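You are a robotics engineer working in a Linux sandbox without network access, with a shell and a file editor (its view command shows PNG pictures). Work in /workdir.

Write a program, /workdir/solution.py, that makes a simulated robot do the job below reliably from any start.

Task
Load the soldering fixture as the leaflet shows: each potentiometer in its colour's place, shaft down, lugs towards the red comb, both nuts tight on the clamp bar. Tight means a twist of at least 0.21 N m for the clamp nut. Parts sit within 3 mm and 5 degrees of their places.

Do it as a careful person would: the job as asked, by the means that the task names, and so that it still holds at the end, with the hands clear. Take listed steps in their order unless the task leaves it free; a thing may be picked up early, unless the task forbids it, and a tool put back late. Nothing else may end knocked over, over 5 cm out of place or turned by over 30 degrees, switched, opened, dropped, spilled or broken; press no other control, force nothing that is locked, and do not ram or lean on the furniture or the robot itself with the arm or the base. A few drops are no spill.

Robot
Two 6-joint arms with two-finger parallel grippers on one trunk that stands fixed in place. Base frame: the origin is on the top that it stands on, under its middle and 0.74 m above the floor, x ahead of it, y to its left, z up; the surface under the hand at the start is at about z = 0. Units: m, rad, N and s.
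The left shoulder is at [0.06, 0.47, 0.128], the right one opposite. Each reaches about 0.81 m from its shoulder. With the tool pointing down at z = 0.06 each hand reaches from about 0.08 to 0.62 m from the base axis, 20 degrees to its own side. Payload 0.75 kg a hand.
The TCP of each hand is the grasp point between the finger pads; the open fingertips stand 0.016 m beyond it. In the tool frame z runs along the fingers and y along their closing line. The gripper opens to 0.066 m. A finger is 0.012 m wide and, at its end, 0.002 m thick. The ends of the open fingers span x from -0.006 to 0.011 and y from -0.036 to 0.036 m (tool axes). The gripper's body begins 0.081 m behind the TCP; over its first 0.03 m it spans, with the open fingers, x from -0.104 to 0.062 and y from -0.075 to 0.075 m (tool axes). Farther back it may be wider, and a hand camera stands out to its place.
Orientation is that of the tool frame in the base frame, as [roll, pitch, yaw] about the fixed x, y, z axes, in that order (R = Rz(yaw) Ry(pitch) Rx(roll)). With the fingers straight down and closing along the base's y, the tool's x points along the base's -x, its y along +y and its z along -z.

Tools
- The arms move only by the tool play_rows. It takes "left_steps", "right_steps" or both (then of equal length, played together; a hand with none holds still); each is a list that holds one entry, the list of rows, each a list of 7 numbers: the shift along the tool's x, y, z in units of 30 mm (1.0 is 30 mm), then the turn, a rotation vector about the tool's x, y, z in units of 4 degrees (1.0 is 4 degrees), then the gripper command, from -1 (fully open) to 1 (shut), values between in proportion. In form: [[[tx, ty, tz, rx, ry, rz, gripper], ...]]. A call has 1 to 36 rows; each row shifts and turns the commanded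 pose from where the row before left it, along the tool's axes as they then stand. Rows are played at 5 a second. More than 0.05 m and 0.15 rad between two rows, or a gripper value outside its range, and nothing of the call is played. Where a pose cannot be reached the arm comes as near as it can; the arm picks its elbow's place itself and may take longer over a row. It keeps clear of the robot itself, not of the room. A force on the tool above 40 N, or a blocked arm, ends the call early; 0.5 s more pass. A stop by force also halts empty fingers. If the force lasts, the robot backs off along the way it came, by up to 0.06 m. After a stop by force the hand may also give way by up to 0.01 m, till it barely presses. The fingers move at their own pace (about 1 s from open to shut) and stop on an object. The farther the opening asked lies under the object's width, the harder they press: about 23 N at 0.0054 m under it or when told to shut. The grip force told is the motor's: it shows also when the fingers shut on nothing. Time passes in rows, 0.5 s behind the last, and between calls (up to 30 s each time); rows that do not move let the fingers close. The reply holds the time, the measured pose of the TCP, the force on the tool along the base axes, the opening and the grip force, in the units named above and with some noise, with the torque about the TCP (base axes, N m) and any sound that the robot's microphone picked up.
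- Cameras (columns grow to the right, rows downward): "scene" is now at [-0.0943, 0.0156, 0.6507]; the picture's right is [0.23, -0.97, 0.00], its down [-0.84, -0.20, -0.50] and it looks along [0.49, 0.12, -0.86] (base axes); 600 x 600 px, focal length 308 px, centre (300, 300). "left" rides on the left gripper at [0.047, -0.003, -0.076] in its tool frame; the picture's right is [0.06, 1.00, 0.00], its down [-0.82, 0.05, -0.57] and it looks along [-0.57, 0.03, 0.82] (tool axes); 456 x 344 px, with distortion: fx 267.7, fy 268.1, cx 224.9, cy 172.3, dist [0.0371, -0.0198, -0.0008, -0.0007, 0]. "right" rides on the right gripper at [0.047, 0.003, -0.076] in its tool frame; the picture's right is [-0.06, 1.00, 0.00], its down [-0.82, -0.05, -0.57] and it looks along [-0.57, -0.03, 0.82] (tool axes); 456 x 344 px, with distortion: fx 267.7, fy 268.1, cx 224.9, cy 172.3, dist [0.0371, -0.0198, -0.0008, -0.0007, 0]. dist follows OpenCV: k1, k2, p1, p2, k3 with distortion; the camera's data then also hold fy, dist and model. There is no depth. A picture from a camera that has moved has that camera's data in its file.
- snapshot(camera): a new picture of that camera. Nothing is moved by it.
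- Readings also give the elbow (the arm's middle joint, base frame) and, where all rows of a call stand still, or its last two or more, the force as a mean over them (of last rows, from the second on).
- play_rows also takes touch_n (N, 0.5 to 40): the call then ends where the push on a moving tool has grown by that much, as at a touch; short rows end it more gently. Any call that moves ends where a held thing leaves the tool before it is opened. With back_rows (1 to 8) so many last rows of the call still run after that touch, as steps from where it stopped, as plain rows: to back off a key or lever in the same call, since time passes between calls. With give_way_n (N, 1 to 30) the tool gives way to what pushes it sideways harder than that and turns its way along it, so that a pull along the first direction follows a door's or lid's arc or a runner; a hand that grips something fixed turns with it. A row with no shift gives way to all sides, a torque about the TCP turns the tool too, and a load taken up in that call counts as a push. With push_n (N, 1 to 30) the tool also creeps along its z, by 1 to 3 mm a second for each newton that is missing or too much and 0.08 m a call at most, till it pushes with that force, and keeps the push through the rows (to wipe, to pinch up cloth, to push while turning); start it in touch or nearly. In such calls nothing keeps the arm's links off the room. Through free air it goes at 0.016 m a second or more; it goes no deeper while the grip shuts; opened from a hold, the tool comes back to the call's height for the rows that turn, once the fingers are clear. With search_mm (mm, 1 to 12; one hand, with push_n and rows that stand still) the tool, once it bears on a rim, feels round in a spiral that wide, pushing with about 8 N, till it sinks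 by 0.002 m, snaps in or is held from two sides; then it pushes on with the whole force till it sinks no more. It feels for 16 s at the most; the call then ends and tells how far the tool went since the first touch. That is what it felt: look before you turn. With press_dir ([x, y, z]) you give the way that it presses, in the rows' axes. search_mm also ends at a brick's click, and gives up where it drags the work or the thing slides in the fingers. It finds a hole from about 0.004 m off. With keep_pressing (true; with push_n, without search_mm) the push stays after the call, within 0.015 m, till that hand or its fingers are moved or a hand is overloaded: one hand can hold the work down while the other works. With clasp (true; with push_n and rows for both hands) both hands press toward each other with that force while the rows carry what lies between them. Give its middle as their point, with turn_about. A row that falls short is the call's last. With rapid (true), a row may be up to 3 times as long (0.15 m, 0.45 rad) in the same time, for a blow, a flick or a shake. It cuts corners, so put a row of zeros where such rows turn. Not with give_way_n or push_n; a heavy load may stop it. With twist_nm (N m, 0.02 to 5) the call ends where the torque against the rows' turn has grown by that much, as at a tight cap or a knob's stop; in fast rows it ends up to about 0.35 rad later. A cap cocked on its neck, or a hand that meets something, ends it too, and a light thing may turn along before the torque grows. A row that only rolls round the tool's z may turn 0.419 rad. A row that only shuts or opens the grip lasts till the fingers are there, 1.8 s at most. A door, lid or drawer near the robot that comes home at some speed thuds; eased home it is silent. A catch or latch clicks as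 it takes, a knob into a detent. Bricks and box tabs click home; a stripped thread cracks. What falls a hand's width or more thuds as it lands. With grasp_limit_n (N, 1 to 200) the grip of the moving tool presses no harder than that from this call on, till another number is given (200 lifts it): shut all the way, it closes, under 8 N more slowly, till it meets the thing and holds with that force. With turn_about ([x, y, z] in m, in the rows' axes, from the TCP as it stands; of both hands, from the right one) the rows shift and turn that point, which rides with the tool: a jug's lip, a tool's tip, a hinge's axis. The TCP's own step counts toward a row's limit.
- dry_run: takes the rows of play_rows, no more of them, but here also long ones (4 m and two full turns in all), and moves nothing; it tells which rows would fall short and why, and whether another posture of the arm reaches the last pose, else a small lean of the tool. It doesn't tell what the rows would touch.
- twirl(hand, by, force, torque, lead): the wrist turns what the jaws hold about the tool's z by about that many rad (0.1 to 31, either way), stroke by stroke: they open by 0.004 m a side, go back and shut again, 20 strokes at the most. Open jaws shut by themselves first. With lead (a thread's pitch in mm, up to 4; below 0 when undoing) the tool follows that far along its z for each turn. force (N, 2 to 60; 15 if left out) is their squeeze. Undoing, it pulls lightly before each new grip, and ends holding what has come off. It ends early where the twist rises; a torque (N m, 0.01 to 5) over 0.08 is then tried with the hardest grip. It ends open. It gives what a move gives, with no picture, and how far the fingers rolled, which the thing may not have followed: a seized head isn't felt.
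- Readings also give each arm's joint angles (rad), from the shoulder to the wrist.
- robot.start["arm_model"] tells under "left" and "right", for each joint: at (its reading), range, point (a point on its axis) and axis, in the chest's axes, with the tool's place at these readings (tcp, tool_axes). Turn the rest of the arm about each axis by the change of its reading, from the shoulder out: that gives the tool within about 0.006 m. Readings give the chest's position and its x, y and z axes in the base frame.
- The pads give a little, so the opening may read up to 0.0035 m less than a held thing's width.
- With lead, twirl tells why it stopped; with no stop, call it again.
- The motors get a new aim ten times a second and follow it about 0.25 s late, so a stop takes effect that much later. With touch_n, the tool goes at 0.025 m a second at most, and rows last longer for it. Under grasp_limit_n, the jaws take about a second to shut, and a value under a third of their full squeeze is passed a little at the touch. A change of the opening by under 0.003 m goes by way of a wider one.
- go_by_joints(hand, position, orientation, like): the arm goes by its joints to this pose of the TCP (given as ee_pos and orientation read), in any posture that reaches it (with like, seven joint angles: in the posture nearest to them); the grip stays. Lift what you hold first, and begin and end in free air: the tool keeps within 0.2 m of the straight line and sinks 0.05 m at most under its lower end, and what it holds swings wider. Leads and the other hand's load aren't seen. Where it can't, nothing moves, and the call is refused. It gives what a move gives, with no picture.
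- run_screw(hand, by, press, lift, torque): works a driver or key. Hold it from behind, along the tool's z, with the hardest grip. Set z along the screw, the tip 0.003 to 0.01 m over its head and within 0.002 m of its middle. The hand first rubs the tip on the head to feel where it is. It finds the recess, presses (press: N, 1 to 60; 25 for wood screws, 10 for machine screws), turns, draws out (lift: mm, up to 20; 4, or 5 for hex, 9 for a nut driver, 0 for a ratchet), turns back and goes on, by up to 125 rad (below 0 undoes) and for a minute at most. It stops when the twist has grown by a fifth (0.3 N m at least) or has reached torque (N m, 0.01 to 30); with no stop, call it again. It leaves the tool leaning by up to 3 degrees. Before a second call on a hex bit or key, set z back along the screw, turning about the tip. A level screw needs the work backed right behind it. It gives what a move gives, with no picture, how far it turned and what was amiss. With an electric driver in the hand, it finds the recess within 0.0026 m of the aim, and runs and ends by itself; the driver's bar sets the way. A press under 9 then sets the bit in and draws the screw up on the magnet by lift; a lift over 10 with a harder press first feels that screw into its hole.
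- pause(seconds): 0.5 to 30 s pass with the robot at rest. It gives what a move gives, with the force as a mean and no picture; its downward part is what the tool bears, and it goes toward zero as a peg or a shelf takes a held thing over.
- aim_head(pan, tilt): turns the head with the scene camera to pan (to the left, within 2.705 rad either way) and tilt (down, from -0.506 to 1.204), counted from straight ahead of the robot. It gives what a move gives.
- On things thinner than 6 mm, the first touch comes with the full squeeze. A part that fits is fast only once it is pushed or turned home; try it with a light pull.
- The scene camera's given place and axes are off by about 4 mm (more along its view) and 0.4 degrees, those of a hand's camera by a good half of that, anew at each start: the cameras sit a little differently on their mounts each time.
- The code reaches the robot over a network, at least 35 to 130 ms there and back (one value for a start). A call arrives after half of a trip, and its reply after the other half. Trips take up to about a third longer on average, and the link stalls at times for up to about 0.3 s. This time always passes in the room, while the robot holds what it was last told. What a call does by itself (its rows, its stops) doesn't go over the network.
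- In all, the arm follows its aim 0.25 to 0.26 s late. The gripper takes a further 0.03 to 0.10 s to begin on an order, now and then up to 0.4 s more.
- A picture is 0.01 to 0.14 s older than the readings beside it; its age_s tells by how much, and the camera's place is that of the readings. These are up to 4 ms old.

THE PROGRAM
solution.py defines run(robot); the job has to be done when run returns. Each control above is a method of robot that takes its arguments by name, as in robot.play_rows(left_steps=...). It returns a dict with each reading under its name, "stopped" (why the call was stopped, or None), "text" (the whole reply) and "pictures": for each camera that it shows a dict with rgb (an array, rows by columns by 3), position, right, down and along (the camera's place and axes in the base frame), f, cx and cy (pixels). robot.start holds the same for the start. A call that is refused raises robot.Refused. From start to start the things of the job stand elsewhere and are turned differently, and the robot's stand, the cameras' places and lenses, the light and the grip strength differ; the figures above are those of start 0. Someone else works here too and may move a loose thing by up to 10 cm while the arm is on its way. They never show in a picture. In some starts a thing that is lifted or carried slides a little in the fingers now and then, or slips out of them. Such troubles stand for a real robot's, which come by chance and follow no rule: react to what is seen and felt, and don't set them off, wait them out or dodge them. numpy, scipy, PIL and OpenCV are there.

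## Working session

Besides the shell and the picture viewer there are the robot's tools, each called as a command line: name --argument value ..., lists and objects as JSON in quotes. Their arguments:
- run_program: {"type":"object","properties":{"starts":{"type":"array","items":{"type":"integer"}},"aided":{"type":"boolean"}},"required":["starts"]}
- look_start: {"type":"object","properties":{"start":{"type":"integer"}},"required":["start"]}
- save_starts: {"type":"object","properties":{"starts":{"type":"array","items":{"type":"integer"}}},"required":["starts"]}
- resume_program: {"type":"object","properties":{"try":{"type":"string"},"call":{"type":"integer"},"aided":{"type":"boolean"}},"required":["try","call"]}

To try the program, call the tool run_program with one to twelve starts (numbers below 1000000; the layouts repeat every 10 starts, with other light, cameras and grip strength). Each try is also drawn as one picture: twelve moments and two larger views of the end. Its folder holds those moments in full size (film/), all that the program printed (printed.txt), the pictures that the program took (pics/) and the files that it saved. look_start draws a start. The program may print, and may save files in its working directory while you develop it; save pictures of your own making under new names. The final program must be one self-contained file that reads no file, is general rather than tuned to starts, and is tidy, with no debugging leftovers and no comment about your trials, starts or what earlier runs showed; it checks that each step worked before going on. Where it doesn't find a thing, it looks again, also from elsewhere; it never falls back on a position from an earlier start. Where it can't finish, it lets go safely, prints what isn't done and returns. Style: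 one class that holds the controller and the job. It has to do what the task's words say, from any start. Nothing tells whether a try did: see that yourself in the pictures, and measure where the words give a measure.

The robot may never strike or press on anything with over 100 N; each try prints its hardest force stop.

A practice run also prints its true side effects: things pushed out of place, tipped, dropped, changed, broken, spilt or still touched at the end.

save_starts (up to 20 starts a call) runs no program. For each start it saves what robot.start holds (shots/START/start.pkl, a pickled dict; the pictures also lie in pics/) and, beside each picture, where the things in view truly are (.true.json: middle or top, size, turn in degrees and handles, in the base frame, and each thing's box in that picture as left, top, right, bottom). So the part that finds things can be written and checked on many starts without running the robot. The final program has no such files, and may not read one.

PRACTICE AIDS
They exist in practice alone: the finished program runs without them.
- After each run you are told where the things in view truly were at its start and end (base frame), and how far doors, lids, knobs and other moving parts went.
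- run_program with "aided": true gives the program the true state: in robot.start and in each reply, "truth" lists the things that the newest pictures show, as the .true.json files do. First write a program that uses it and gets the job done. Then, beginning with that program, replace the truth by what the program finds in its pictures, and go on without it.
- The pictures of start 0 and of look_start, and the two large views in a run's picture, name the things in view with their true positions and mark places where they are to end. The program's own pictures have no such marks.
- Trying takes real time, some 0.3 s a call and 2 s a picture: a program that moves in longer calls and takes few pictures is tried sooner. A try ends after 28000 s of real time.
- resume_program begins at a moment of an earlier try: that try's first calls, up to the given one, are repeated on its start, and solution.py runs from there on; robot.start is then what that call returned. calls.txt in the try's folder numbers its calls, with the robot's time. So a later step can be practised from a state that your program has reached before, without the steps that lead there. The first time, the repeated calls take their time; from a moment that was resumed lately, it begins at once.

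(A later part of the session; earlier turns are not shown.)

```bash
cd /workdir && cat src/00_head.py src/20_class.py
```

```text
"""Load the soldering fixture: nest bar, comb, eight potentiometers, clamp bar and two nuts.

The arms' readings are too coarse for these fits, so one Kalman state holds the arms' calibration,
the cameras' mounts and the pose of every part, and each picture refines it by matching the parts'
outlines. The joints are driven against their friction to the angles that this state asks for.
"""
from collections import Counter, defaultdict
from contextlib import suppress
from functools import lru_cache
from itertools import islice, product, takewhile
from types import SimpleNamespace

import cv2
import numpy as np
from scipy.sparse.csgraph import dijkstra
from scipy.spatial import ConvexHull
from scipy.spatial.transform import Rotation

MM = 0.001
DEG = np.pi / 180
SIDE = {"left": 1, "right": -1}
UPPER_ARM, ELBOW_OFFSET, FOREARM, WRIST_TO_TCP = 0.3, 0.05955, 0.3, 0.1997
FULL_OPENING = 0.066
GAMMA = 1.6  # an edge lies true in about linear light, where the cameras blur it
LIFTING_REACH, LOWERING_REACH = 0.51, 0.56  # from the shoulder, with the heavy nest bar

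# Fixture frame, in mm: origin on the table midway between the studs, x along the bars, -y to the comb.
PLATE_TOP, STUD_X, STUD_TOP = 12, 142, 67
PIN_X, PIN_Y, PIN_TOP = 124, -65.4, 24
NEST_TOP, SHAFT, POT_TOP, CLAMP_TOP = 22, 20, 32, 14
BODY = np.array([0, 0, 26 * MM])  # the middle of a potentiometer's body, from the end of its shaft
PLACES_X = (np.arange(8) - 3.5) * 31
PLACE_COLOURS = ("green", "green", "blue", "green", "blue", "blue", "green", "blue")
BENCH_X, BENCH_Y = (-460, 450), (-400, 290)
COLOURS = ("green", "blue")
BARS = ("nest", "comb", "clamp")
ENDS = (-1, 1)
WIDTH = {"nest": 28, "comb": 14, "clamp": 14, "nut": 29.4, "green": 16, "blue": 16}
KNURL, PITCH = 0.6 * MM, 1 * MM


def frame(position=(0, 0, 0), turn=(0, 0, 0)):
    pose = np.eye(4)
    pose[:3, :3] = cv2.Rodrigues(np.asarray(turn, float))[0]
    pose[:3, 3] = position
    return pose


def shift(x=0.0, y=0.0, z=0.0):
    return frame((x, y, z))


def spin(x=0.0, y=0.0, z=0.0):
    return frame(turn=(x, y, z))


def inverse(pose):
    back = np.eye(4)
    back[:3, :3] = pose[:3, :3].T
    back[:3, 3] = -pose[:3, 3] @ pose[:3, :3]
    return back


def apply(pose, points):
    return np.asarray(points) @ pose[:3, :3].T + pose[:3, 3]


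def turn_of(pose):
    return Rotation.from_matrix(pose[:3, :3]).as_rotvec()


def yaw_of(pose):
    return np.arctan2(pose[1, 0] - pose[0, 1], pose[0, 0] + pose[1, 1])


def lean_of(pose):
    """How far a tool pose is from pointing straight down."""
    return np.arccos(np.clip(-pose[2, 2], -1, 1))


def twist_of(pose):
    return np.r_[pose[:3, 3], turn_of(pose)]


def in_units(spread):
    """Three lengths in mm and three angles in degrees, in m and rad."""
    return np.multiply(spread, [MM] * 3 + [DEG] * 3)


def ramp(rows):
    """Shares of a move, row by row, with a gentle start and end."""
    count = np.arange(int(np.ceil(rows)) + (2 if rows > 1 else 0) or 1)
    steps = np.minimum(np.minimum(count, count[::-1]) + 1, 3)
    return np.cumsum(steps) / steps.sum()


def wrap(angle):
    return (angle + np.pi) % (2 * np.pi) - np.pi


def unit(vectors):
    return vectors / np.maximum(np.linalg.norm(vectors, axis=-1, keepdims=True), 1e-12)


def adjoint(pose):
    """Maps a small shift and turn in the pose's own axes to a twist about the outer origin."""
    matrix = np.zeros((6, 6))
    matrix[:3, :3] = matrix[3:, 3:] = pose[:3, :3]
    matrix[:3, 3:] = np.cross(pose[:3, 3], pose[:3, :3].T).T
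    return matrix


def tool_down(position, heading, lean=0.0):
    """Tool pose with the camera looking towards `heading` and the fingers leaning that way."""
    return frame(position, (0, 0, heading)) @ spin(y=np.pi - lean)


class FixtureLoader:
    """The controller of both arms and the job."""

    MATCH = 0.55  # the share of an outline that must fit
    TOUCH = 6  # N of upward force that friction alone does not give
    STROKE, EASING = 5.0, 1.5  # rad on a nut: one stroke, and the way back from tight that frees the clamp bar
    TORQUE = 0.42  # N m at the wrist, with its friction and a reserve, on a tight nut
    ARM_SPREAD = np.r_[np.array([0.7, 0.7, 1.0, 3, 3, 3]) * DEG, [7 * MM] * 3, [0.4 * DEG] * 3]
    PLAY_SPREAD = np.r_[[0.6 * MM] * 3, [0.15 * DEG] * 3]
    MOUNT_SPREAD = np.r_[[2.5 * MM] * 3, [0.25 * DEG] * 3]
    SCENE_SPREAD = np.r_[4 * MM, 4 * MM, 7 * MM, [0.45 * DEG] * 3]

    UPPER_ARM_BULK = bulk([((-15, -60, -30), (30, 60, 310)), ((0, -55, 270), (95, 55, 330))], 400)
    FOREARM_BULK = bulk([((-35, -45, -20), (35, 45, 330))], 60)
    TRUNK_BULK = bulk([((-55, -55, 0), (55, 55, 25)), ((-55, -36, 0), (36, 36, 115)),
                       ((-105, -30, 90), (-10, 30, 270)), ((-170, -30, 270), (-70, 30, 480))], 30)
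    BASE_BULK = bulk([((-105, -48, 0), (105, 48, 20)), ((-48, -105, 0), (48, 105, 20)), ((-80, -80, 0), (80, 80, 20)),
                      ((-195, -60, 0), (72, 60, 80)), ((-50, -75, 0), (50, 75, 150))], 15)
    UNKNOWN_POT_BULK = bulk([((-17, -17, 0), (17, 17, 34))])
    LEAFLET_BULK = bulk([((-218, 0, 0), (218, 120, 307))], 12)
    WALLS_BULK = bulk([((-900, -900, 0), (-460, 900, 900)), ((-900, 375, 0), (900, 900, 900))], 2000)
    CLUTTER_BULK = bulk([((-460, 215, 0), (-335, 375, 50)), ((-345, 300, 0), (-225, 375, 50)), ((240, 305, 0), (350, 375, 50)),
                         ((335, 215, 0), (580, 375, 50)), ((450, -130, 0), (900, 140, 14)), ((461, -120, 0), (900, 130, 45)),
                         ((580, 195, 0), (900, 375, 70)), ((580, 230, 0), (900, 375, 270))], 15)

    # Points in the tool frame, and how far the robot itself keeps each from the foot of its arm.
    KEEP_OFF = np.array([(0, 38, -31, 150), (0, -38, -31, 150), (64, 24, -78, 118), (64, -24, -78, 118), (-86, 0, -137, 166)]) * MM

    RISING_LAG = np.array([-2.5, 0, -3.5, -2, -3, -1.5]) * 1e-3
    FALLING_LAG = np.array([2.5, 4, 10.5, 3, 5.5, 3]) * 1e-3
    POSTURES = np.array([(-2.2, 2.2), (-1.2, 1.12), (0.55, 2.95), (-2.0, 2.0), (0.3, 2.08), (-2.92, 2.92)])

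    def __init__(self, robot):
        self.robot = robot
        self.shapes = part_shapes()
        self.random = np.random.default_rng(0)
        self.state, self.covariance, self.slots = np.zeros(0), np.zeros((0, 0)), {}
        self.things, self.count = {}, 0
        self.surface = pot_surface()
        self.arms = {hand: self.new_arm(hand) for hand in SIDE}
        self.set_slot("scene", self.SCENE_SPREAD)
        self.todo, self.uncalibrated = self.steps(), ["right", "left"]
        self.tried, self.setbacks, self.goal = [], [], np.eye(4)

    # ------------------------------------------------------------------ kinematics

    def new_arm(self, hand):
        start = self.robot.start
        model = start["arm_model"][hand]
        signs = np.array([-SIDE[hand], 1, 1, -SIDE[hand], 1, -SIDE[hand]])
        joints = [0, 1, 3, 4, 5, 6]
        self.set_slot(hand, self.ARM_SPREAD)
        self.set_slot(hand + " play", self.PLAY_SPREAD)
        self.set_slot(hand + " mount", self.MOUNT_SPREAD)
        q = signs * np.array(start[hand + "_joint angles"])[joints]
        return SimpleNamespace(
            shoulder=np.add(model["point"][1], start["chest position"]), signs=signs, joints=joints,
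            q=q, seen_q=q, aim=q, aim_known=False, rising=np.ones(6, bool), learnt=np.zeros(6),
            grip=-1.0, opening=start[hand + "_opening"], push=0.0, twist=0.0,
            mount=inverse(self.read_pose(start, hand)) @ self.picture_pose(start["pictures"][hand]))

    @staticmethod
    def read_pose(reply, hand):
        return frame(reply[hand + "_ee_pos"], Rotation.from_euler("xyz", reply[hand + "_orientation"]).as_rotvec())

    def links(self, hand, q):
        """Frames at the base, shoulder, elbow, forearm, wrist and TCP for these joint angles."""
        base = frame(self.arms[hand].shoulder, (0, 0, q[0]))
        shoulder = base @ spin(y=q[1])
        elbow = shoulder @ frame((ELBOW_OFFSET, 0, UPPER_ARM), (0, q[2], 0))
        forearm = elbow @ spin(z=q[3])
        wrist = forearm @ frame((0, 0, FOREARM), (0, q[4], 0))
        return base, shoulder, elbow, forearm, wrist, wrist @ frame((0, 0, WRIST_TO_TCP), (0, 0, q[5]))

    def joint_twists(self, hand, q):
        links = self.links(hand, q)
        axes = np.array([link[:3, axis] for link, axis in zip(links, (2, 1, 1, 2, 1, 2))])
        return np.vstack([np.cross([link[:3, 3] for link in links], axes).T, axes.T])

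    def solve(self, hand, pose):
        """Joint angles (elbow up, wrist unflipped) that read as this pose, or None out of reach."""
        x, y, z = apply(pose, (0, 0, -WRIST_TO_TCP)) - self.arms[hand].shoulder
        upper, bend = np.hypot(UPPER_ARM, ELBOW_OFFSET), np.arctan2(ELBOW_OFFSET, UPPER_ARM)
        cosine = (x * x + y * y + z * z - upper ** 2 - FOREARM ** 2) / (2 * upper * FOREARM)
        if abs(cosine) > 1:
            return None
        fold = np.arccos(cosine)
        base = np.arctan2(y, x)
        shoulder = np.arctan2(np.hypot(x, y), z) - np.arctan2(FOREARM * np.sin(fold), upper + FOREARM * cosine) - bend
        wrist = inverse(spin(z=base) @ spin(y=shoulder + fold + bend)) @ pose
        return np.array([base, shoulder, fold + bend, np.arctan2(wrist[1, 2], wrist[0, 2]),
                         np.arccos(np.clip(wrist[2, 2], -1, 1)), np.arctan2(wrist[2, 1], -wrist[2, 0])])

    def footing(self, hand):
        """How the arm stands off the frame that the pictures are measured in."""
        return frame(self.value(hand)[6:9], self.value(hand)[9:])

    def tool(self, hand, q=None):
        """Where the tool truly is at these readings, as far as is known."""
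        error, play = self.value(hand), self.value(hand + " play")
        read = self.links(hand, (self.arms[hand].q if q is None else q) + error[:6])[-1]
        return self.footing(hand) @ read @ frame(play[:3], play[3:])

    def joints_for(self, hand, pose):
        """The readings at which the tool truly has this pose, or None."""
        error, play = self.value(hand), self.value(hand + " play")
        q = self.solve(hand, inverse(self.footing(hand)) @ pose @ inverse(frame(play[:3], play[3:])))
        return None if q is None else q - error[:6]

    # ------------------------------------------------------------------ what is known

    def value(self, name):
        return self.state[self.slots[name]]

    def set_slot(self, name, spread):
        """Gives the state a fresh, independent block of unknowns."""
        if name not in self.slots:
            self.slots[name] = slice(len(self.state), len(self.state) + len(spread))
            self.state = np.pad(self.state, (0, len(spread)))
            self.covariance = np.pad(self.covariance, (0, len(spread)))
        self.state[self.slots[name]] = 0
        self.covariance[self.slots[name]] = self.covariance[:, self.slots[name]] = 0
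        self.loosen(name, spread)

    def loosen(self, name, spread, about=None):
        """Adds uncertainty; for a thing it may be given in the axes of a frame that rides on it."""
        root = np.diag(spread) if about is None else adjoint(about) * spread
        self.covariance[self.slots[name], self.slots[name]] += root @ root.T

    def put(self, name, kind, pose, spread, hand=None):
        """Notes a thing at a pose, in the room or in a hand's tool frame; spread is in mm and degrees."""
        self.things[name] = SimpleNamespace(kind=kind, anchor=pose, hand=hand, examined=bool(hand), seated=False)
        self.set_slot(name, in_units(spread))

    def forget(self, name):
        gone = self.slots.pop(name)
        keep = np.delete(np.arange(len(self.state)), gone)
        self.state, self.covariance = self.state[keep], self.covariance[np.ix_(keep, keep)]
        self.slots = {key: slot if slot.start < gone.start else slice(slot.start - 6, slot.stop - 6)
                      for key, slot in self.slots.items()}
        del self.things[name]

    def belief(self):
        """A copy of all that is known, to come back to."""
        return self.state.copy(), self.covariance.copy(), dict(self.things)

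    def come_back(self, belief):
        self.state, self.covariance, self.things = (part.copy() for part in belief)

    def named(self, *kinds):
        return [name for name, thing in self.things.items() if thing.kind in kinds]

    def unexamined(self):
        """The potentiometers of which only the place is known."""
        return [name for name in self.named(*COLOURS) if not self.things[name].examined]

    def local_pose(self, name):
        return self.things[name].anchor @ frame(self.value(name)[:3], self.value(name)[3:])

    def pose(self, name):
        hand = self.things[name].hand
        return self.tool(hand) @ self.local_pose(name) if hand else self.local_pose(name)

    def tool_twists(self, hand):
        """How each unknown moves the tool."""
        twists = np.zeros((6, len(self.state)))
        twists[:, self.slots[hand]] = np.hstack([self.joint_twists(hand, self.arms[hand].q + self.value(hand)[:6]),
                                                 np.eye(6)])
        twists[:, self.slots[hand + " play"]] = adjoint(self.tool(hand))
        return twists

    def thing_twists(self, name):
        hand = self.things[name].hand
        twists = self.tool_twists(hand) if hand else np.zeros((6, len(self.state)))
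        twists[:, self.slots[name]] = adjoint(self.pose(name))
        return twists

    # ------------------------------------------------------------------ cameras

    @staticmethod
    def picture_pose(picture):
        axes = np.column_stack([picture["right"], picture["down"], picture["along"]])
        return frame(picture["position"], Rotation.from_matrix(axes).as_rotvec())

    def make_view(self, camera, picture):
        rgb = cv2.GaussianBlur(picture["rgb"].astype(np.float32), (0, 0), 0.5)
        sample = rgb[::4, ::4].reshape(-1, 3)
        grey = np.median(sample[(sample.min(axis=1) > 0.65 * sample.max(axis=1)) & (sample[:, 1] >= np.median(sample))], axis=0)
        view = SimpleNamespace(
            camera=camera, slot="scene" if camera == "scene" else None,
            rgb=rgb * (140 / grey), noise=0.6 if camera == "scene" else 0.3,
            bias=(0.6, 0.6, 0.6) if camera == "scene" else (0.12, 0.12, 0.25),
            given=self.picture_pose(picture), focal=np.array([picture["f"], picture.get("fy", picture["f"])]),
            centre=np.array([picture["cx"], picture["cy"]]), lens=np.array(picture.get("dist", np.zeros(5)), float))
        for hand, arm in self.arms.items():
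            kept = np.exp(-np.abs(arm.q - arm.seen_q) @ [2, 2, 2, 1, 1, 1])
            slot = self.slots[hand + " play"]
            self.state[slot] *= kept
            self.covariance[slot] *= kept
            self.covariance[:, slot] *= kept
            self.loosen(hand + " play", self.PLAY_SPREAD * np.sqrt(1 - kept ** 2))
            arm.seen_q = arm.q
        return view

    def keep(self, view):
        """Lets a hand's picture stay in use after the arm has moved on."""
< truncated lines 324-343 >
...xels(view, points):
        """Pixels of points in the camera's frame."""
        flat = np.clip(points[..., :2] / np.maximum(points[..., 2:], 1e-4), -1.5, 1.5)
        x, y = flat[..., 0], flat[..., 1]
        k1, k2, p1, p2, _ = view.lens
        r2 = x * x + y * y
        radial = 1 + k1 * r2 + k2 * r2 * r2
        bent = np.stack([x * radial + 2 * p1 * x * y + p2 * (r2 + 2 * x * x),
                         y * radial + 2 * p2 * x * y + p1 * (r2 + 2 * y * y)], axis=-1)
        return bent * view.focal + view.centre

    def on_level(self, view, pixels, height):
        """Where the rays through these pixels meet a level plane."""
        flat = cv2.undistortPoints(((np.reshape(pixels, (-1, 1, 2)) - view.centre) / view.focal), np.eye(3), view.lens)
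        eye = self.eye(view)
        rays = np.pad(flat[:, 0], ((0, 0), (0, 1)), constant_values=1) @ eye[:3, :3].T
        return eye[:3, 3] + rays * ((height - eye[2, 3]) / np.minimum(rays[:, 2:], -1e-3))

    def free_pixels(self, view, margin=3):
        """The part of a picture that the camera's own fingers leave free."""
        free = np.ones(view.rgb.shape[:2], np.uint8)
        if view.camera in SIDE:
            to_camera = inverse(self.mount(view.camera))
            for s in (-1, 1):
                corners = np.array([(16.5, 20, -28), (8, 0, 16), (-2.8, 0, 16), (-15, 2, -40)]) * MM
                corners[:, 1] = s * (corners[:, 1] + self.arms[view.camera].opening / 2)
                outer, near, far, inner = self.pixels(view, apply(to_camera, corners))
                knuckle = near + (outer - near) * 46 / max(outer[1] - near[1], 1)
                outline = [near, far, far + 4 * (inner - far), (228 + s * 500, 700), knuckle + (s * 500, -15), knuckle]
                cv2.fillPoly(free, [np.int32(outline)], 0)
        return cv2.erode(free, np.ones((2 * margin + 1,) * 2, np.uint8), borderValue=0)

    def arm_bodies(self, hand, q=None, opening=None):
        """(pose, bulk) of an arm's upper arm, forearm and gripper."""
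        q = self.arms[hand].q if q is None else q
        _, shoulder, elbow, *_ = self.footing(hand) @ self.links(hand, q + self.value(hand)[:6])
        opening = self.arms[hand].opening if opening is None else opening
        return [(shoulder, self.UPPER_ARM_BULK), (elbow, self.FOREARM_BULK),
                (self.tool(hand, q), gripper_bulk(round(opening / MM)))]

    def bodies(self, skip):
        """(pose, bulk) of all that is known but the arms and things named in `skip`."""
        vague = self.unexamined()
        found = [(self.pose(name), self.UNKNOWN_POT_BULK if name in vague else self.shapes[thing.kind])
                 for name, thing in self.things.items() if name not in skip]
        found += [(np.eye(4), self.TRUNK_BULK)] + [(self.footing(side) @ shift(*arm.shoulder[:2]), self.BASE_BULK)
                                                   for side, arm in self.arms.items()]
        return found + [body for hand in SIDE if hand not in skip for body in self.arm_bodies(hand)]

    def hidden(self, origin, points, skip):
        """Which of these points in the room lie behind a known thing or an arm."""
        covered = np.zeros(len(points), bool)
        for pose, body in self.bodies(skip):
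            to_local = inverse(pose)
            boxes = body.boxes + np.array([[0.6], [-0.6]]) * MM
            covered |= crossings(apply(to_local, origin), apply(to_local, points), boxes).min(axis=1) < 0.999
        return covered

    def uncovered(self, view, skip=()):
        """The pixels that no arm or known thing covers, but for those in `skip`."""
        free, to_camera = self.free_pixels(view), inverse(self.eye(view))
        for pose, body in self.bodies([view.camera, *skip]):
            for corners in body.boxes:
                points = apply(to_camera @ pose, box(*corners.T))
                if points[:, 2].min() < 0.01 < points[:, 2].max():
                    points = apply(to_camera @ pose, bulk([corners / MM], 15).cloud)
                if len(points := points[points[:, 2] > 0.01]):
                    cv2.fillConvexPoly(free, cv2.convexHull(np.int32(self.pixels(view, points).round())), 0)
        return free

    # ------------------------------------------------------------------ matching outlines

    def outline(self, view, name):
        """The visible outline of a thing: pixels, outward normals and how the unknowns move them."""
        thing = self.things[name]
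        model, eye = self.shapes[thing.kind], self.eye(view)
        relative = inverse(eye) @ self.pose(name)
        origin = inverse(relative)[:3, 3]
        sight = model.at - origin
        index = np.flatnonzero(np.sum(sight * model.face_a, 1) * np.sum(sight * model.face_b, 1) < 0)
        points = apply(relative, model.at[index])
        pixel = self.pixels(view, points)
        along = self.pixels(view, apply(relative, model.at[index] + model.along[index])) - pixel
        outward = unit(np.cross(sight[index], model.along[index]))
        outward *= np.sign(np.sum(outward * (model.face_a + model.face_b)[index], 1))[:, None]
        outward *= np.linalg.norm(sight[index], axis=1)[:, None] / view.focal[0]
        beside = model.at[index] + 1.5 * outward
        free = self.free_pixels(view) if not thing.kind.startswith("finger") else np.pad(
            np.ones(np.subtract(view.rgb.shape[:2], 8)), 4)
        column, row = np.clip(pixel.round(), 0, np.subtract(free.shape[::-1], 1)).astype(int).T
        keep = (points[:, 2] > 0.02) & (free[row, column] > 0) & (model.rank[index] < np.linalg.norm(along, axis=1) / 2)
        behind = crossings(origin, model.at[index] + 0.4 * outward, model.boxes + np.array([[0.05], [-0.05]]) * MM)
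        behind[model.owner[index, None] == np.arange(len(model.boxes))] = np.inf
        keep &= behind.min(axis=1) > np.where(model.owner[index] < 0, 0.98, 2)
        if thing.kind in COLOURS:
            keep &= (model.owner[index] >= 0) | (unit(sight[index])[:, 2] < -0.45)
        keep[keep] = ~self.hidden(eye[:3, 3], apply(self.pose(name), beside[keep]), [view.camera, name, *self.unexamined()])
        index, points, pixel = index[keep], points[keep], pixel[keep]
        normal = unit(along[keep][:, ::-1] * (1, -1))
        normal *= np.sign(np.sum(normal * (self.pixels(view, apply(relative, beside[keep])) - pixel), 1))[:, None]
        pull = np.column_stack([normal, -np.sum(normal * points[:, :2], 1) / points[:, 2]]) * view.focal[0] / points[:, 2:]
        return SimpleNamespace(name=name, view=view, pixel=pixel, normal=normal, tone=model.tone[index],
                               crosswise=np.abs(unit(model.along[index])[:, 0]) < 0.5,
                               rough=np.hypot(1, KNURL * (thing.kind == "nut") * view.focal[0] / points[:, 2]),
                               rows=np.hstack([pull, np.cross(points, pull)]),
                               twists=adjoint(inverse(eye)) @ (self.thing_twists(name) - self.eye_twists(view)))

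    def scan(self, edge, reach):
        """Reads the picture across each outline point: offsets, how well a sharp edge fits there, and its steepness."""
        offsets = np.arange(-reach - 5, reach + 5.1, 0.5)
        grid = edge.pixel[:, None] + offsets[:, None] * edge.normal[:, None]
        sideways = 0.7 * edge.normal[:, None, ::-1] * (1, -1)
        rgb = sum(cv2.remap(edge.view.rgb, np.float32(grid + k * sideways), None, cv2.INTER_LINEAR,
                            borderMode=cv2.BORDER_REPLICATE) for k in (-1, 0, 1)) / 3
        light = (rgb / 140) ** GAMMA
        fits = np.zeros((len(grid), len(offsets) - 18))
        for tone in set(edge.tone):
            level = tone_of(rgb[edge.tone == tone], tone)
            step, slope = level[:, 6:-12] - level[:, 12:-6], level[:, :-18] - level[:, 18:]
            fits[edge.tone == tone] = step - np.maximum(slope - step, 0) * 0.6
        if not self.things[edge.name].kind.startswith("finger"):
            fits *= cv2.remap(self.free_pixels(edge.view, 2), np.float32(grid[:, 9:-9]), None, cv2.INTER_NEAREST)
        return offsets[9:-9], fits, np.linalg.norm(light[:, 10:-8] - light[:, 8:-10], axis=2)

    def find_edges(self, edge, limit):
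        """Sets each outline point's distance to the edge that it most likely is, and the trust in that."""
        spread = np.sqrt(np.sum(edge.rows @ (edge.twists @ self.covariance @ edge.twists.T) * edge.rows, 1))
        spread = np.maximum(np.minimum(spread, limit), edge.rough)
        offsets, fits, steep = self.scan(edge, int(2.5 * spread.max() + 1))
        peak = np.zeros(steep.shape, bool)
        peak[:, 1:-1] = (steep[:, 1:-1] >= steep[:, :-2]) & (steep[:, 1:-1] > steep[:, 2:])
        fits = cv2.dilate(fits, np.ones((1, 5)))
        score = peak * np.clip(fits, 0, 0.8) * np.exp(-0.25 * (offsets / spread[:, None]) ** 2)
        rows, best = np.arange(len(score)), np.clip(score.argmax(axis=1), 1, len(offsets) - 2)
        before, at, after = (steep[rows, best + k] for k in (-1, 0, 1))
        edge.gap = offsets[best] + 0.25 * np.clip((before - after) / np.minimum(before - 2 * at + after, -1e-6), -1, 1)
        edge.trust = peak[rows, best] * np.clip(fits[rows, best] * 4 - 0.6, 0, 1)
        edge.spread = spread

    def search(self, edges):
        """Moves the state to the best of many draws from its uncertainty, for outlines that may be far off."""
        values, vectors = np.linalg.eigh(self.covariance)
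        root = vectors * np.sqrt(np.maximum(values, 0))
        moves = [edge.rows @ edge.twists @ root for edge in edges]
        _, sizes, basis = np.linalg.svd(np.vstack(moves), full_matrices=False)
        basis = basis[sizes > 0.7 * np.sqrt(sum(map(len, moves)))]
        if not len(basis):
            return
        moves = [move @ basis.T for move in moves]
        scans = [self.scan(edge, int(min(3.5 * np.linalg.norm(move, axis=1).max() + 3, 70))) for edge, move in zip(edges, moves)]
        draws, width = self.random.normal(size=(1500, len(basis))) * 1.2, 1.0
        for _ in range(7):
            score = -0.004 * np.sum(draws ** 2, axis=1)
            for move, (offsets, fits, _) in zip(moves, scans):
                blur = max(0.6 * width * np.sqrt(np.mean(np.sum(move ** 2, 1))), 1)
                thin = slice(None, None, len(move) // 120 + 1)
                field = cv2.GaussianBlur(np.clip(fits[thin], 0, 0.7), (int(3 * blur) * 2 + 1, 1), blur) * max(blur / 3, 1)
                place = np.clip((draws @ move[thin].T - offsets[0]) * 2, 0, len(offsets) - 1).round().astype(int)
                score += field[np.arange(len(field)), place].mean(axis=1) * len(move) / sum(map(len, moves))
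            best = draws[np.argsort(-score)[:30]]
            width *= 0.55
            draws = np.vstack([best, np.repeat(best, 25, axis=0) + self.random.normal(size=(750, len(basis))) * width * 0.6])
        self.state = self.state + root @ (best[0] @ basis)

    def outlines(self, views, names):
        found = [self.outline(view, name) for view in views for name in names if self.in_sight(view, name)]
        return [edge for edge in found if len(edge.pixel) >= 10]

    def in_sight(self, view, name):
        if view.camera == "scene" and self.things[name].kind in COLOURS:
            return False
        points = apply(inverse(self.eye(view)) @ self.pose(name), self.shapes[self.things[name].kind].at[::7])
        pixels = self.pixels(view, points[points[:, 2] > 0.02])
        return np.any(np.all((pixels > 0) & (pixels < view.rgb.shape[1::-1]), axis=1))

    def refine(self, views, names, prior):
        """One robust Kalman update from the outlines; returns the new covariance and each thing's matching share."""
        spread = self.covariance
        edges, posterior = [], spread
        for limit in (4, 3, 1.5, 1):
            edges = self.outlines(views, names)
            for edge in edges:
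                self.find_edges(edge, limit)
            origin = self.state.copy()
            for cut in (2.5, 1.6, 1.0, 1.0):
                information, pull = np.zeros_like(spread), np.zeros(len(prior))
                for edge in edges:
                    edge.miss = edge.gap - edge.rows @ (edge.twists @ (self.state - origin))
                    weight = edge.trust * np.clip(1 - (edge.miss / (cut * (edge.spread + 0.3))) ** 2, 0, 1) ** 2
                    weight /= edge.view.noise ** 2 * (1 + len(weight) / 80)
                    bias = np.column_stack([edge.normal, np.ones(len(weight))]) * edge.view.bias
                    weighted = edge.rows.T * weight
                    weighted -= weighted @ bias @ np.linalg.solve(np.eye(3) + bias.T * weight @ bias, bias.T * weight)
                    information += edge.twists.T @ (weighted @ edge.rows) @ edge.twists
                    pull += edge.twists.T @ (weighted @ (edge.gap + edge.rows @ (edge.twists @ (origin - prior))))
                posterior = np.linalg.solve(np.eye(len(prior)) + spread @ information, spread)
                self.state = prior + posterior @ pull
        self.edges = edges
        return (posterior + posterior.T) / 2, {name: self.share([edge for edge in edges if edge.name == name])
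                                               for name in dict.fromkeys(edge.name for edge in edges)}

    def share(self, edges):
        """The share of one thing's outline that matches; a bar's long edges do not make up for its ends."""
        hits = np.concatenate([(edge.trust > 0.2) & (np.abs(edge.miss) < edge.rough) for edge in edges])
        ends = hits[np.concatenate([edge.crosswise for edge in edges])]
        return min(hits.mean(), ends.mean() + 0.25 if self.things[edges[0].name].kind in BARS and len(ends) > 12 else 1)

    def fit(self, views, names, *searches):
        """Refines the state from these pictures, after a wide search for each group of things in `searches`.

        Returns the matching share of each thing in sight. Things that match badly leave the state as it is.
        """
        prior = self.state.copy()
        for group in searches:
            if edges := self.outlines(views, group):
                self.search(edges)
        covariance, match = self.refine(views, names, prior)
        good = [name for name in match if match[name] >= self.MATCH]
        if not good:
            self.state, covariance = prior, self.covariance
        elif len(good) < len(match):
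            covariance, again = self.refine(views, good, prior)
            match.update(again)
        self.covariance = covariance
        return match

    def fit_fingers(self, view):
        """Finds how the hand's camera sits, from the open fingers."""
        names = [f"finger{s}" for s in (-1, 1)]
        for name, s in zip(names, (-1, 1)):
            self.put(name, name, shift(y=s * self.arms[view.camera].opening / 2), [0.1, 0.1, 0.1, 0.2, 0.2, 0.2], view.camera)
        match = self.fit([view], names, names)
        for name in names:
            self.forget(name)
        return min(match.values(), default=0)
```

```bash
cd /workdir && cat src/25_find.py; cat dev.py
```

```text
    # ------------------------------------------------------------------ finding things

    def on_bench(self, points, margin=0.0):
        x, y = apply(inverse(self.pose("plate")), points).T[:2] / MM
        return (BENCH_X[0] + margin < x) & (x < BENCH_X[1] - margin) & (BENCH_Y[0] + margin < y) & (y < BENCH_Y[1] - margin)

    def plan_view(self, view, height, skip):
        """The picture laid on a level plane in cells of 2 mm: colours, which cells show, and where they are."""
        x, y = np.meshgrid(np.arange(-0.12, 0.7, 2 * MM), np.arange(-0.42, 0.68, 2 * MM))
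        cells = np.stack([x, y, np.full_like(x, height)], axis=-1)
        pixels = np.float32(self.pixels(view, apply(inverse(self.eye(view)), cells)))
        shown = cv2.remap(self.uncovered(view, skip), pixels, None, cv2.INTER_NEAREST) > 0
        if "plate" in self.things:
            shown &= self.on_bench(cells.reshape(-1, 3), -30).reshape(x.shape)
        return cv2.remap(view.rgb, pixels, None, cv2.INTER_LINEAR), shown, cells

    def pattern(self, kind, rgb, table):
        """Spots on a block (x and y in mm, weight) and a field over the plan view on which they add up where it lies."""
        if kind == "nest":
            dark = tone_of(rgb, "dark")
            spots = [(x, 0, 1 / 14) for x in (-STUD_X, *PLACES_X[:-1], STUD_X)]
            spots += [(x + s * 8.8, -11.5, 1 / 45) for x in PLACES_X for s in ENDS]
            field = 5 * (cv2.GaussianBlur(dark, (0, 0), 0.8) - cv2.GaussianBlur(dark, (0, 0), 2.5))
            tinted = cv2.dilate(np.uint8(tone_of(rgb, "wood") > 0.7), np.ones((3, 3)))
            return np.array(spots), np.clip(field, -0.5, 1 - tinted)
        low, high = self.shapes[kind].boxes[0] / MM
        x, y = np.meshgrid(np.arange(low[0] - 13, high[0] + 14, 2), np.arange(low[1] - 13, high[1] + 14, 2))
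        outside = np.maximum.reduce([low[0] - x, x - high[0], low[1] - y, y - high[1]])
        weights = (outside < 0) / np.sum(outside < 0) - (outside > 4) / np.sum(outside > 4)
        tone = {"plate": "dark", "rack": "wood", "comb": "red", "clamp": "orange"}[kind]
        field = 1.3 * (tone_of(rgb, tone) - tone_of(table, tone))
        if kind == "clamp":
            field -= 2 * np.maximum(tone_of(rgb, "red") - 0.6, 0)
        if kind == "comb":
            field -= np.maximum(tone_of(rgb, "green") + 0.6, 0)
        return np.column_stack([x.ravel(), y.ravel(), weights.ravel()]), np.clip(field, 0, 1)

    def best_pattern(self, view, kind, yaws):
        """The score and level pose at which a block's pattern fits best."""
        height = self.shapes[kind].boxes[0, 1, 2] * (1 if kind == "nest" else 0.8)
        rgb, shown, cells = self.plan_view(view, height, [kind, *self.named("nut", *COLOURS)])
        spots, field = self.pattern(kind, rgb, np.median(rgb[shown], axis=0))
        field, best = np.float32(np.where(shown, field, 0 if kind == "nest" else 0.25)), (-np.inf, None)
        for yaw in yaws:
            kernel = np.zeros((221, 221), np.float32)
            column, row = (apply(spin(z=yaw), spots * (0.5, 0.5, 0))[:, :2] + 110).round().astype(int).T
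            np.add.at(kernel, (row, column), spots[:, 2])
            scores = cv2.filter2D(field, -1, kernel, borderType=cv2.BORDER_CONSTANT)
            _, score, _, (column, row) = cv2.minMaxLoc(scores)
            if score > best[0]:
                best = (score, frame((*cells[row, column, :2], 0), (0, 0, yaw)))
        return best

    def find_block(self, view, kind, former=0.0):
        """Looks for the plate, the rack or a bar anywhere in the picture and notes it if its outline fits there,
        and no worse than it did at its former place."""
        yaws = {"plate": np.arange(-130, -50, 2), "nest": np.arange(0, 360, 1.5)}.get(kind, np.arange(-90, 90, 2.5))
        (score, pose), before = self.best_pattern(view, kind, yaws * DEG), self.belief()
        self.put(kind, kind, pose, [4, 4, 0.05, 0.05, 0.05, 1.2])
        if score < 0.25 or self.fit([view], [kind], [kind]).get(kind, 0) < max(self.MATCH, former - 0.03):
            if former < self.MATCH:
                self.forget(kind)
            else:
                self.come_back(before)
        return kind in self.things

    def find_leaflet(self, view):
        """The leaflet leans behind the plate; its outline tells just where."""
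        self.put("leaflet", "leaflet", self.pose("plate") @ frame((0, 0.175, 0), (-30 * DEG, 0, 0)), [14, 14, 2, 0.5, 0.3, 2])
        before = self.belief()
        seen = self.fit([view], ["leaflet"], ["leaflet"]).get("leaflet", 0) >= self.MATCH
        pose = self.pose("leaflet") @ shift(y=0 if seen else -0.015)
        self.come_back(before)
        self.put("leaflet", "leaflet", pose, [0] * 6)

    def new_name(self, kind):
        self.count += 1
        return f"{kind} {self.count}"

    def colour_spots(self, view, colour):
        """Pixels of the patches of this colour that have a potentiometer's size and lie on the bench."""
        strength, eye, clear = tone_of(view.rgb, colour), self.eye(view), self.free_pixels(view)
        mask = cv2.morphologyEx(np.uint8(strength > 0.26), cv2.MORPH_CLOSE, np.ones((2, 2)))
        _, labels, stats, centres = cv2.connectedComponentsWithStats(mask)
        points = self.on_level(view, centres, 0.02)
        depth = apply(inverse(eye), points)[:, 2]
        sizes = stats[:, 4] / (0.016 * view.focal[0] / depth) ** 2
        for label in np.flatnonzero(sizes[1:] > 8) + 1:
            cv2.fillConvexPoly(clear, cv2.convexHull(cv2.findNonZero(np.uint8(labels == label))), 0)
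        likely = (0.25 < sizes) & (sizes < 4.5) & (stats[:, 4] >= 5) & self.on_bench(points) & ((view.camera == "scene") | (depth < 0.45))
        likely &= ~self.hidden(eye[:3, 3], points, {view.camera, *self.things} - {"leaflet"})
        return [centres[k] for k in np.flatnonzero(likely) if strength[labels == k].max() > 0.38 and clear[labels == k].mean() > 0.8]

    def pot_pixel(self, view, name):
        """Where a potentiometer's body should show, and its size there."""
        point = apply(inverse(self.eye(view)) @ self.pose(name), BODY)
        return self.pixels(view, point), 0.016 * view.focal[0] / max(point[2], 0.02)

    def offsets(self, view, name, spots):
        """How far from a potentiometer's body the rays through these pixels pass."""
        origin = self.eye(view)[:3, 3]
        rays = unit(self.on_level(view, spots, 0) - origin) if spots else np.zeros((0, 3))
        return np.linalg.norm(np.cross(rays, apply(self.pose(name), BODY) - origin), axis=1)

    def spot_pots(self, view):
        """Notes the potentiometers that are new in this picture and forgets the loose ones that have gone."""
        for colour in COLOURS:
            spots, vague = self.colour_spots(view, colour), self.unexamined()
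            claimed = np.zeros(len(spots), bool)
            for name in sorted(self.named(colour), key=lambda name: (name in vague) + self.offsets(view, name, spots).min(initial=1)):
                offsets = self.offsets(view, name, spots)
                if name in vague and np.any(offsets + claimed < 0.038):
                    self.note_pot(name, colour, view, spots[np.argmin(offsets + claimed)])
                elif (name in vague and np.any(offsets < 0.022)) or self.has_gone(view, name):
                    self.forget(name)
                    continue
                claimed |= self.offsets(view, name, spots) < 0.022
            while not claimed.all():
                self.note_pot(name := self.new_name(colour), colour, view, spots[claimed.argmin()])
                claimed |= self.offsets(view, name, spots) < 0.022

    def note_pot(self, name, colour, view, pixel):
        """Notes a potentiometer of which only the place in a picture is known."""
        self.put(name, colour, shift(*self.on_level(view, pixel, 0.02)[0, :2]), [6, 6, 6, 1, 1, 1])

    def has_gone(self, view, name):
        """Whether a loose potentiometer's place is in plain sight and shows nothing of its colour."""
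        thing, (pixel, size) = self.things[name], self.pot_pixel(view, name)
        inside = np.all((pixel > 1.5 * size) & (pixel < np.subtract(view.rgb.shape[1::-1], 1.5 * size)))
        if thing.hand or thing.seated or size < 5 or not inside:
            return False
        free = cv2.getRectSubPix(np.float32(self.uncovered(view, [name, "plate"])), (int(1.5 * size) + 1,) * 2, tuple(pixel))
        return free.min() > 0.5 and tone_of(cv2.getRectSubPix(view.rgb, (int(size),) * 2, tuple(pixel)), thing.kind).max() < 0.3

    def spot_nuts(self, view):
        """Notes the dark discs of a nut's size that are new in this picture."""
        rgb, shown, cells = self.plan_view(view, 0.011, self.named(*COLOURS))
        light = np.where(shown, rgb.max(axis=2), np.median(rgb[shown]))
        radius = np.hypot(*np.meshgrid(*[np.arange(-26, 27, 2)] * 2))
        inner, ring = radius < 12.5, np.abs(radius - 22) < 3.5
        score = cv2.filter2D(np.log(light + 8), -1, ring / ring.sum() - inner / inner.sum(), borderType=cv2.BORDER_REPLICATE)
        score = np.pad(score[13:-13, 13:-13], 13)
        while score.max() > 0.35:
            row, column = np.unravel_index(score.argmax(), score.shape)
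            cv2.circle(score, (int(column), int(row)), 12, 0, -1)
            patch = light[row - 13:row + 14, column - 13:column + 14]
            if np.percentile(patch[inner], 88) < 0.68 * np.percentile(patch[ring], 30) and self.on_bench(cells[row, column]):
                name = self.new_name("nut")
                self.put(name, "nut", shift(*cells[row, column, :2]), [3, 3, 0.05, 0.05, 0.05, 0.05])
                if self.fit([view], [name], [name]).get(name, 0) < self.MATCH:
                    self.forget(name)

    def pot_evidence(self, view, name):
        """For each pixel, how much it speaks for body, disc, lug board, shaft and lug."""
        rgb, size = view.rgb, self.pot_pixel(view, name)[1]
        coloured = np.clip(8 * (tone_of(rgb, self.things[name].kind) - 0.33), -2, 2)
        light = np.log(rgb.mean(axis=2) + 8)
        around = np.log(cv2.medianBlur(np.uint8(rgb.mean(axis=2).clip(0, 255)), 2 * int(size) + 1) + 8.0)
        brown = np.minimum.reduce([8 * tone_of(rgb, "wood") - 1.1, 20 * tone_of(rgb, "red"), (140 - rgb[..., 1]) / 15])
        tinted = np.ptp(rgb, axis=2) > 0.22 * rgb.max(axis=2)
        shaft = np.clip(8 * cv2.GaussianBlur(np.abs(light - around), (0, 0), size / 25) - 0.5, -0.5, 0.5)
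        lug = np.clip(14 * (light - cv2.GaussianBlur(light, (0, 0), size / 9)) - 0.4, -0.8, 1.5)
        disc = np.clip(3 * (light - np.log(70)), -1.5, 0.6) - np.maximum(coloured, 0)
        board = np.clip(brown, -1.5, 2) * self.uncovered(view, ["plate", "nest", *self.named(*COLOURS)])
        fields = np.stack([coloured, disc, board, np.where(tinted, -0.5, shaft), np.where(coloured > 0, -1, lug)])
        return np.pad(fields * self.free_pixels(view), ((0, 0), (1, 1), (1, 1)))

    def pot_scores(self, view, evidence, poses):
        """The evidence that a potentiometer's visible surface gathers at each of these poses."""
        eye, surface = self.eye(view), self.surface
        turns, centres = poses[:, :3, :3], poses[:, :3] @ np.r_[BODY, 1]
        origin = np.einsum("hji,hj->hi", turns, eye[:3, 3] - centres)
        sight = origin[:, None] - surface.points
        facing = np.maximum(np.einsum("hpi,pi->hp", unit(sight), surface.normals), 0)
        half = np.array([7.7, 7.7, 5.7]) * MM
        low, high = (-half - surface.points) / (sight + 1e-9), (half - surface.points) / (sight + 1e-9)
        enter, leave = np.minimum(low, high).max(axis=2), np.maximum(low, high).min(axis=2)
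        points = (surface.points @ turns.transpose(0, 2, 1) + centres[:, None] - eye[:3, 3]) @ eye[:3, :3]
        column, row = np.clip(self.pixels(view, points).round() + 1, 0, np.subtract(evidence.shape[:0:-1], 1)).astype(int).T
        weights = facing * ((enter > leave) | (leave < 0)) * surface.areas / points[..., 2] ** 2
        return np.sum(weights * evidence[surface.looks, row.T, column.T], axis=1) * view.focal[0] ** 2

    def pot_judge(self, views, name):
        """A function that tells how well each of some poses of a potentiometer explains these pictures."""
        seen = [(view, self.pot_evidence(view, name), self.pot_pixel(view, name)[1]) for view in views]
        return lambda poses: sum(self.pot_scores(view, evidence, poses) / size ** 2 for view, evidence, size in seen)

    def best_twin(self, name, judge):
        """The best of the poses that give a potentiometer's body its present outline, and by how much it is better."""
        twins = np.array([self.pose(name) @ shift(*BODY) @ spin(y=flip * np.pi) @ spin(z=quarter * np.pi / 2) @ shift(*-BODY)
                          for flip in range(2) for quarter in range(4)])
        scores = judge(twins)
        return twins[scores.argmax()], scores.max() - scores[0]

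    def lowest(self, kind, pose):
        return apply(pose, self.shapes[kind].cloud)[:, 2].min()

    def pot_guesses(self, view, name, pixel, judge):
        """Poses for a potentiometer whose body shows at a pixel, one from each way to rest, the best first."""
        colour, ray = self.things[name].kind, unit(self.on_level(view, pixel, 0)[0] - self.eye(view)[:3, 3])
        found = []
        for rest in pot_rests():
            height = -self.lowest(colour, rest @ shift(*-BODY))
            poses = np.array([frame(self.on_level(view, pixel, height + up * MM)[0], (0, 0, yaw * DEG)) @ rest
                              for up in (0, 12, 24, 34) for yaw in range(0, 360, 10)])
            for width in (1, 0.8, 0.6, 0.45, 0.3):
                poses = np.repeat(poses[np.argsort(-judge(poses @ shift(*-BODY)))[:8]], 12, axis=0)
                noise = self.random.normal(size=(len(poses), 7)) * width * (np.arange(len(poses)) % 12 > 0)[:, None]
                poses[:, :3, :3] = Rotation.from_rotvec(noise[:, :3] * 7 * DEG).as_matrix() @ poses[:, :3, :3]
                poses[:, :3, 3] += noise[:, 3:6] * 0.8 * MM + noise[:, 6:] * ray * 4 * MM
            scores = judge(poses := poses @ shift(*-BODY))
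            found.append((scores.max(), poses[scores.argmax()]))
        return [pose for _, pose in sorted(found, key=lambda pair: -pair[0])]

    def fit_pot(self, views, name, guess, spread):
        """Fits a potentiometer's outline from a guess whose spread is given about its body, in the room's axes."""
        self.put(name, self.things[name].kind, guess, [0] * 6)
        self.loosen(name, in_units(spread), inverse(guess) @ shift(*apply(guess, BODY)))
        return self.fit(views, [name], [name]).get(name, 0)

    def identify(self, views, name):
        """Finds how a potentiometer stands or lies, from close pictures. True if a pose fits them."""
        view, colour = views[-1], self.things[name].kind
        offsets = self.offsets(view, name, spots := self.colour_spots(view, colour))
        if offsets.min(initial=1) > 0.026:
            return False
        judge, free = self.pot_judge(views, name), [2.5, 2.5, 2.5, 6, 6, 6]
        before, options = self.belief(), []
        for guess in self.pot_guesses(view, name, spots[offsets.argmin()], judge)[:3]:
            match = self.fit_pot(views, name, guess, free)
            twin, _ = self.best_twin(name, judge)
            options.append((judge(twin[None])[0] + match, twin))
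            self.come_back(before)
        match = self.fit_pot(views, name, max(options, key=lambda option: option[0])[1], free)
        if self.bring_to_rest(views, name, match) < self.MATCH:
            return False
        self.things[name].examined = True
        self.spot_pots(view)
        return True

    def bring_to_rest(self, views, name, match):
        """Fits a potentiometer anew as resting on the table, squarely if it may be, unless that matches clearly worse."""
        pose, before = self.pose(name), self.belief()
        centre, up = apply(pose, BODY), max(np.vstack([pose[:3, :3].T, -pose[:3, :3].T]), key=lambda axis: axis[2])
        square = shift(*centre) @ frame(turn=unit(np.cross(up, (0, 0, 1))) * np.arccos(min(up[2], 1))) @ shift(*-centre) @ pose
        for rest, tilt, most in ((square, 0.3, 20), (pose, 2, 90)):
            gap = self.lowest(self.things[name].kind, rest)
            if up[2] > np.cos(most * DEG) and gap < 4 * MM:
                if (resting := self.fit_pot(views, name, shift(z=-gap) @ rest, [1.5, 1.5, 0.3, tilt, tilt, 2])) > match - 0.08:
                    return resting
                self.come_back(before)
        return match


# ---------------------------------------------------------------- development only
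import pickle, time, os, traceback, functools
np.set_printoptions(precision=2, suppress=True, linewidth=200)
class Recorder:
    def __init__(self, robot, start=None, calls=0):
        self._r = robot; self.log = []; self.start = start or robot.start; self.Refused = robot.Refused; self.calls = calls; self.t = 0; self.last = robot.start
    def __getattr__(self, name):
        f = getattr(self._r, name)
        def call(**k):
            self.calls += 1
            try: r = f(**k)
            except self.Refused as e:
                self.log.append((name, k, {'refused': str(e)})); print('REFUSED', name, e); raise
            self.t = r.get('t', self.t)
            if 't' in r: self.last = r
            if r.get('stopped') or name == 'twirl' or 'sound' in r.get('text', '') or 'heard' in r.get('text', ''):
                print('   !!', name, [l for l in r['text'].splitlines() if not l.startswith(('left_', 'right_', 'chest', 'head', 'left joints', 'right joints'))])
            self.log.append((name, k, r)); return r
        return call
    def save(self):
        pickle.dump((self.start, self.log), open('log.pkl', 'wb'))
def overlay(L, view, sc=2):
    im = cv2.resize((255*(view.rgb.clip(0,255)/255)**0.7).astype(np.uint8)[...,::-1], None, fx=sc, fy=sc, interpolation=cv2.INTER_CUBIC)
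    for e in L.edges:
        if e.view is view:
            for i, p in enumerate(e.pixel):
                ok = e.trust[i] > 0.2 and abs(e.miss[i]) < e.rough[i]
                cv2.circle(im, tuple(np.int32(((p+.5)*sc-.5)*16).tolist()), 12, (0,255,0) if ok else (0,0,255), -1, cv2.LINE_AA, 4)
    return im
def mm(T): 
    t = twist_of(T); return ' '.join(f'{v:.2f}' for v in np.r_[t[:3]*1e3, t[3:]/DEG])
class Dev(FixtureLoader):
    fits = 0
    def say(self, *a): print(f'[{self.robot.calls} {self.robot.t:.0f}s]', *a, flush=True)
    def view(self, camera):
        v = super().view(camera); v.call = self.robot.calls; return v
    def fit(self, views, names, *s):
        before = {h: self.tool(h) for h in SIDE}; loc = {n: self.local_pose(n) for n in names if self.things[n].hand}
        m = super().fit(views, names, *s); self.fits += 1
        cams = [v.camera for v in views]
        self.say('  fit', self.fits, cams, {k: round(float(x), 2) for k, x in m.items()},
                 *[f'd{h[0]} {mm(inverse(before[h]) @ self.tool(h))}' for h in SIDE if h in cams],
                 *[f'| in hand {mm(inverse(p) @ self.local_pose(n))}' for n, p in loc.items() if 'finger' not in n])
        for v in views: cv2.imwrite(f'f{self.fits:03d}_{v.camera}.jpg', overlay(self, v), [cv2.IMWRITE_JPEG_QUALITY, 88])
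        return m
    def glide(self, hand, path, touching=False):
        super().glide(hand, path, touching)
        self.say('  glide', hand[0], len(path), 'touch' if touching else '', 'dq', (self.arms[hand].q - path[-1])*1e3, 'miss mm', ((self.tool(hand) - self.tool(hand, path[-1]))[:3, 3])*1e3, 'F', self.robot.last[hand + '_wrist_force'])
    def settle(self, hand, key, goal, tolerance):
        r = super().settle(hand, key, goal, tolerance); self.say(' settled', mm(inverse(goal) @ self.tool(hand) @ key)); return r
    def line(self, hand, pose, pace=0.012, touching=False):
        super().line(hand, pose, pace, touching); n = self.load_of(hand)
        if touching and n: self.say(' touched', n, mm(inverse(pose @ self.local_pose(n)) @ self.pose(n)), 'z', round(self.pose(n)[2, 3]*1e3, 1), 'push', self.arms[hand].push)
    def release(self, name, pose):
        self.say('release', name, mm(inverse(pose) @ self.pose(name))); super().release(name, pose)
    def grip(self, hand, opening):
        super().grip(hand, opening); self.say('  grip', hand, opening, self.arms[hand].opening, self.robot.last[hand + '_grip_force'])
    def plan(self, name, step, skip=()):
        t = time.time(); m = super().plan(name, step, skip)
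        if m is None or skip: self.say('plan', name, skip, bool(m), round(time.time() - t, 1)); return m
        self.say('plan', name, mm(self.pose(name)), m.hand, 'grasp', mm(m.grasp.pose), 'seat' if m.spot is None else 'spot ' + mm(m.spot), round(time.time() - t, 1)); return m
    def route(self, hand, goal, margin, scatter):
        t = time.time(); r = super().route(hand, goal, margin, scatter)
        self.say('  route', hand, margin, r and len(r), self.tool(hand, goal)[:3, 3]*1e3, goal, round(time.time() - t, 1)); return r
    def checkpoint(self, tag):
        d = {k: v for k, v in self.__dict__.items() if k not in ('robot', 'shapes', 'surface', 'edges')}
        pickle.dump((self.robot.start, self.robot.calls, d), open(f'cp_{self.robot.calls}.pkl', 'wb')); self.say('CHECKPOINT', tag, self.robot.calls)
    def advance(self):
        self.checkpoint('advance %d' % sum(s.done for s in self.todo)); self.robot.save(); super().advance()
    def recover(self):
        self.checkpoint('recover'); self.robot.save(); super().recover()
    def find_fixture(self):
        if 'plate' not in self.things: super().find_fixture()
    def blocker(self, name, step):
        r = super().blocker(name, step); self.say('BLOCKER', name, r); return r
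    def catch_thread(self):
        r = super().catch_thread(); self.say('CATCH', r); return r
    def feel_stroke(self):
        n = len(self.robot.log); r = super().feel_stroke()
        self.say('STROKE', r, ' '.join('%.2f/%.1f' % (x['left_wrist_torque'][2], x['left_opening']*1e3) for _, _, x in self.robot.log[n:])); return r
    def sits(self, name, step, seat):
        r = super().sits(name, step, seat); self.say('SITS', name, r, mm(inverse(self.pose(step.base) @ seat) @ self.pose(name))); return r
    def survey(self):
        super().survey(); self.say('SURVEY', {n: (self.pose(n)[:3, 3]*1e3).round().tolist() for n, t in self.things.items() if not t.seated})
    def identify(self, views, name):
        r = super().identify(views, name); self.say('identify', name, r, mm(self.pose(name))); return r
def revive(robot, path):
    start, calls, d = pickle.load(open(path, 'rb')); R = Recorder(robot, start, calls); L = Dev(R); L.__dict__.update(d); return L
def run(robot):
    import sys, contextlib
    with open('out.txt', 'w') as f, contextlib.redirect_stdout(f):
        L = revive(robot, RESUME(robot) if callable(RESUME) else RESUME) if RESUME else Dev(Recorder(robot))
        try: experiment(L)
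        except Exception: print(traceback.format_exc())
        L.robot.save()
    print(''.join(l[:110].rstrip() + '\n' for l in open('out.txt') if l.startswith(('trouble', 'Not done', 'The fix', 'Traceback', 'REFUSED', 'FAULT')))[-700:])
```

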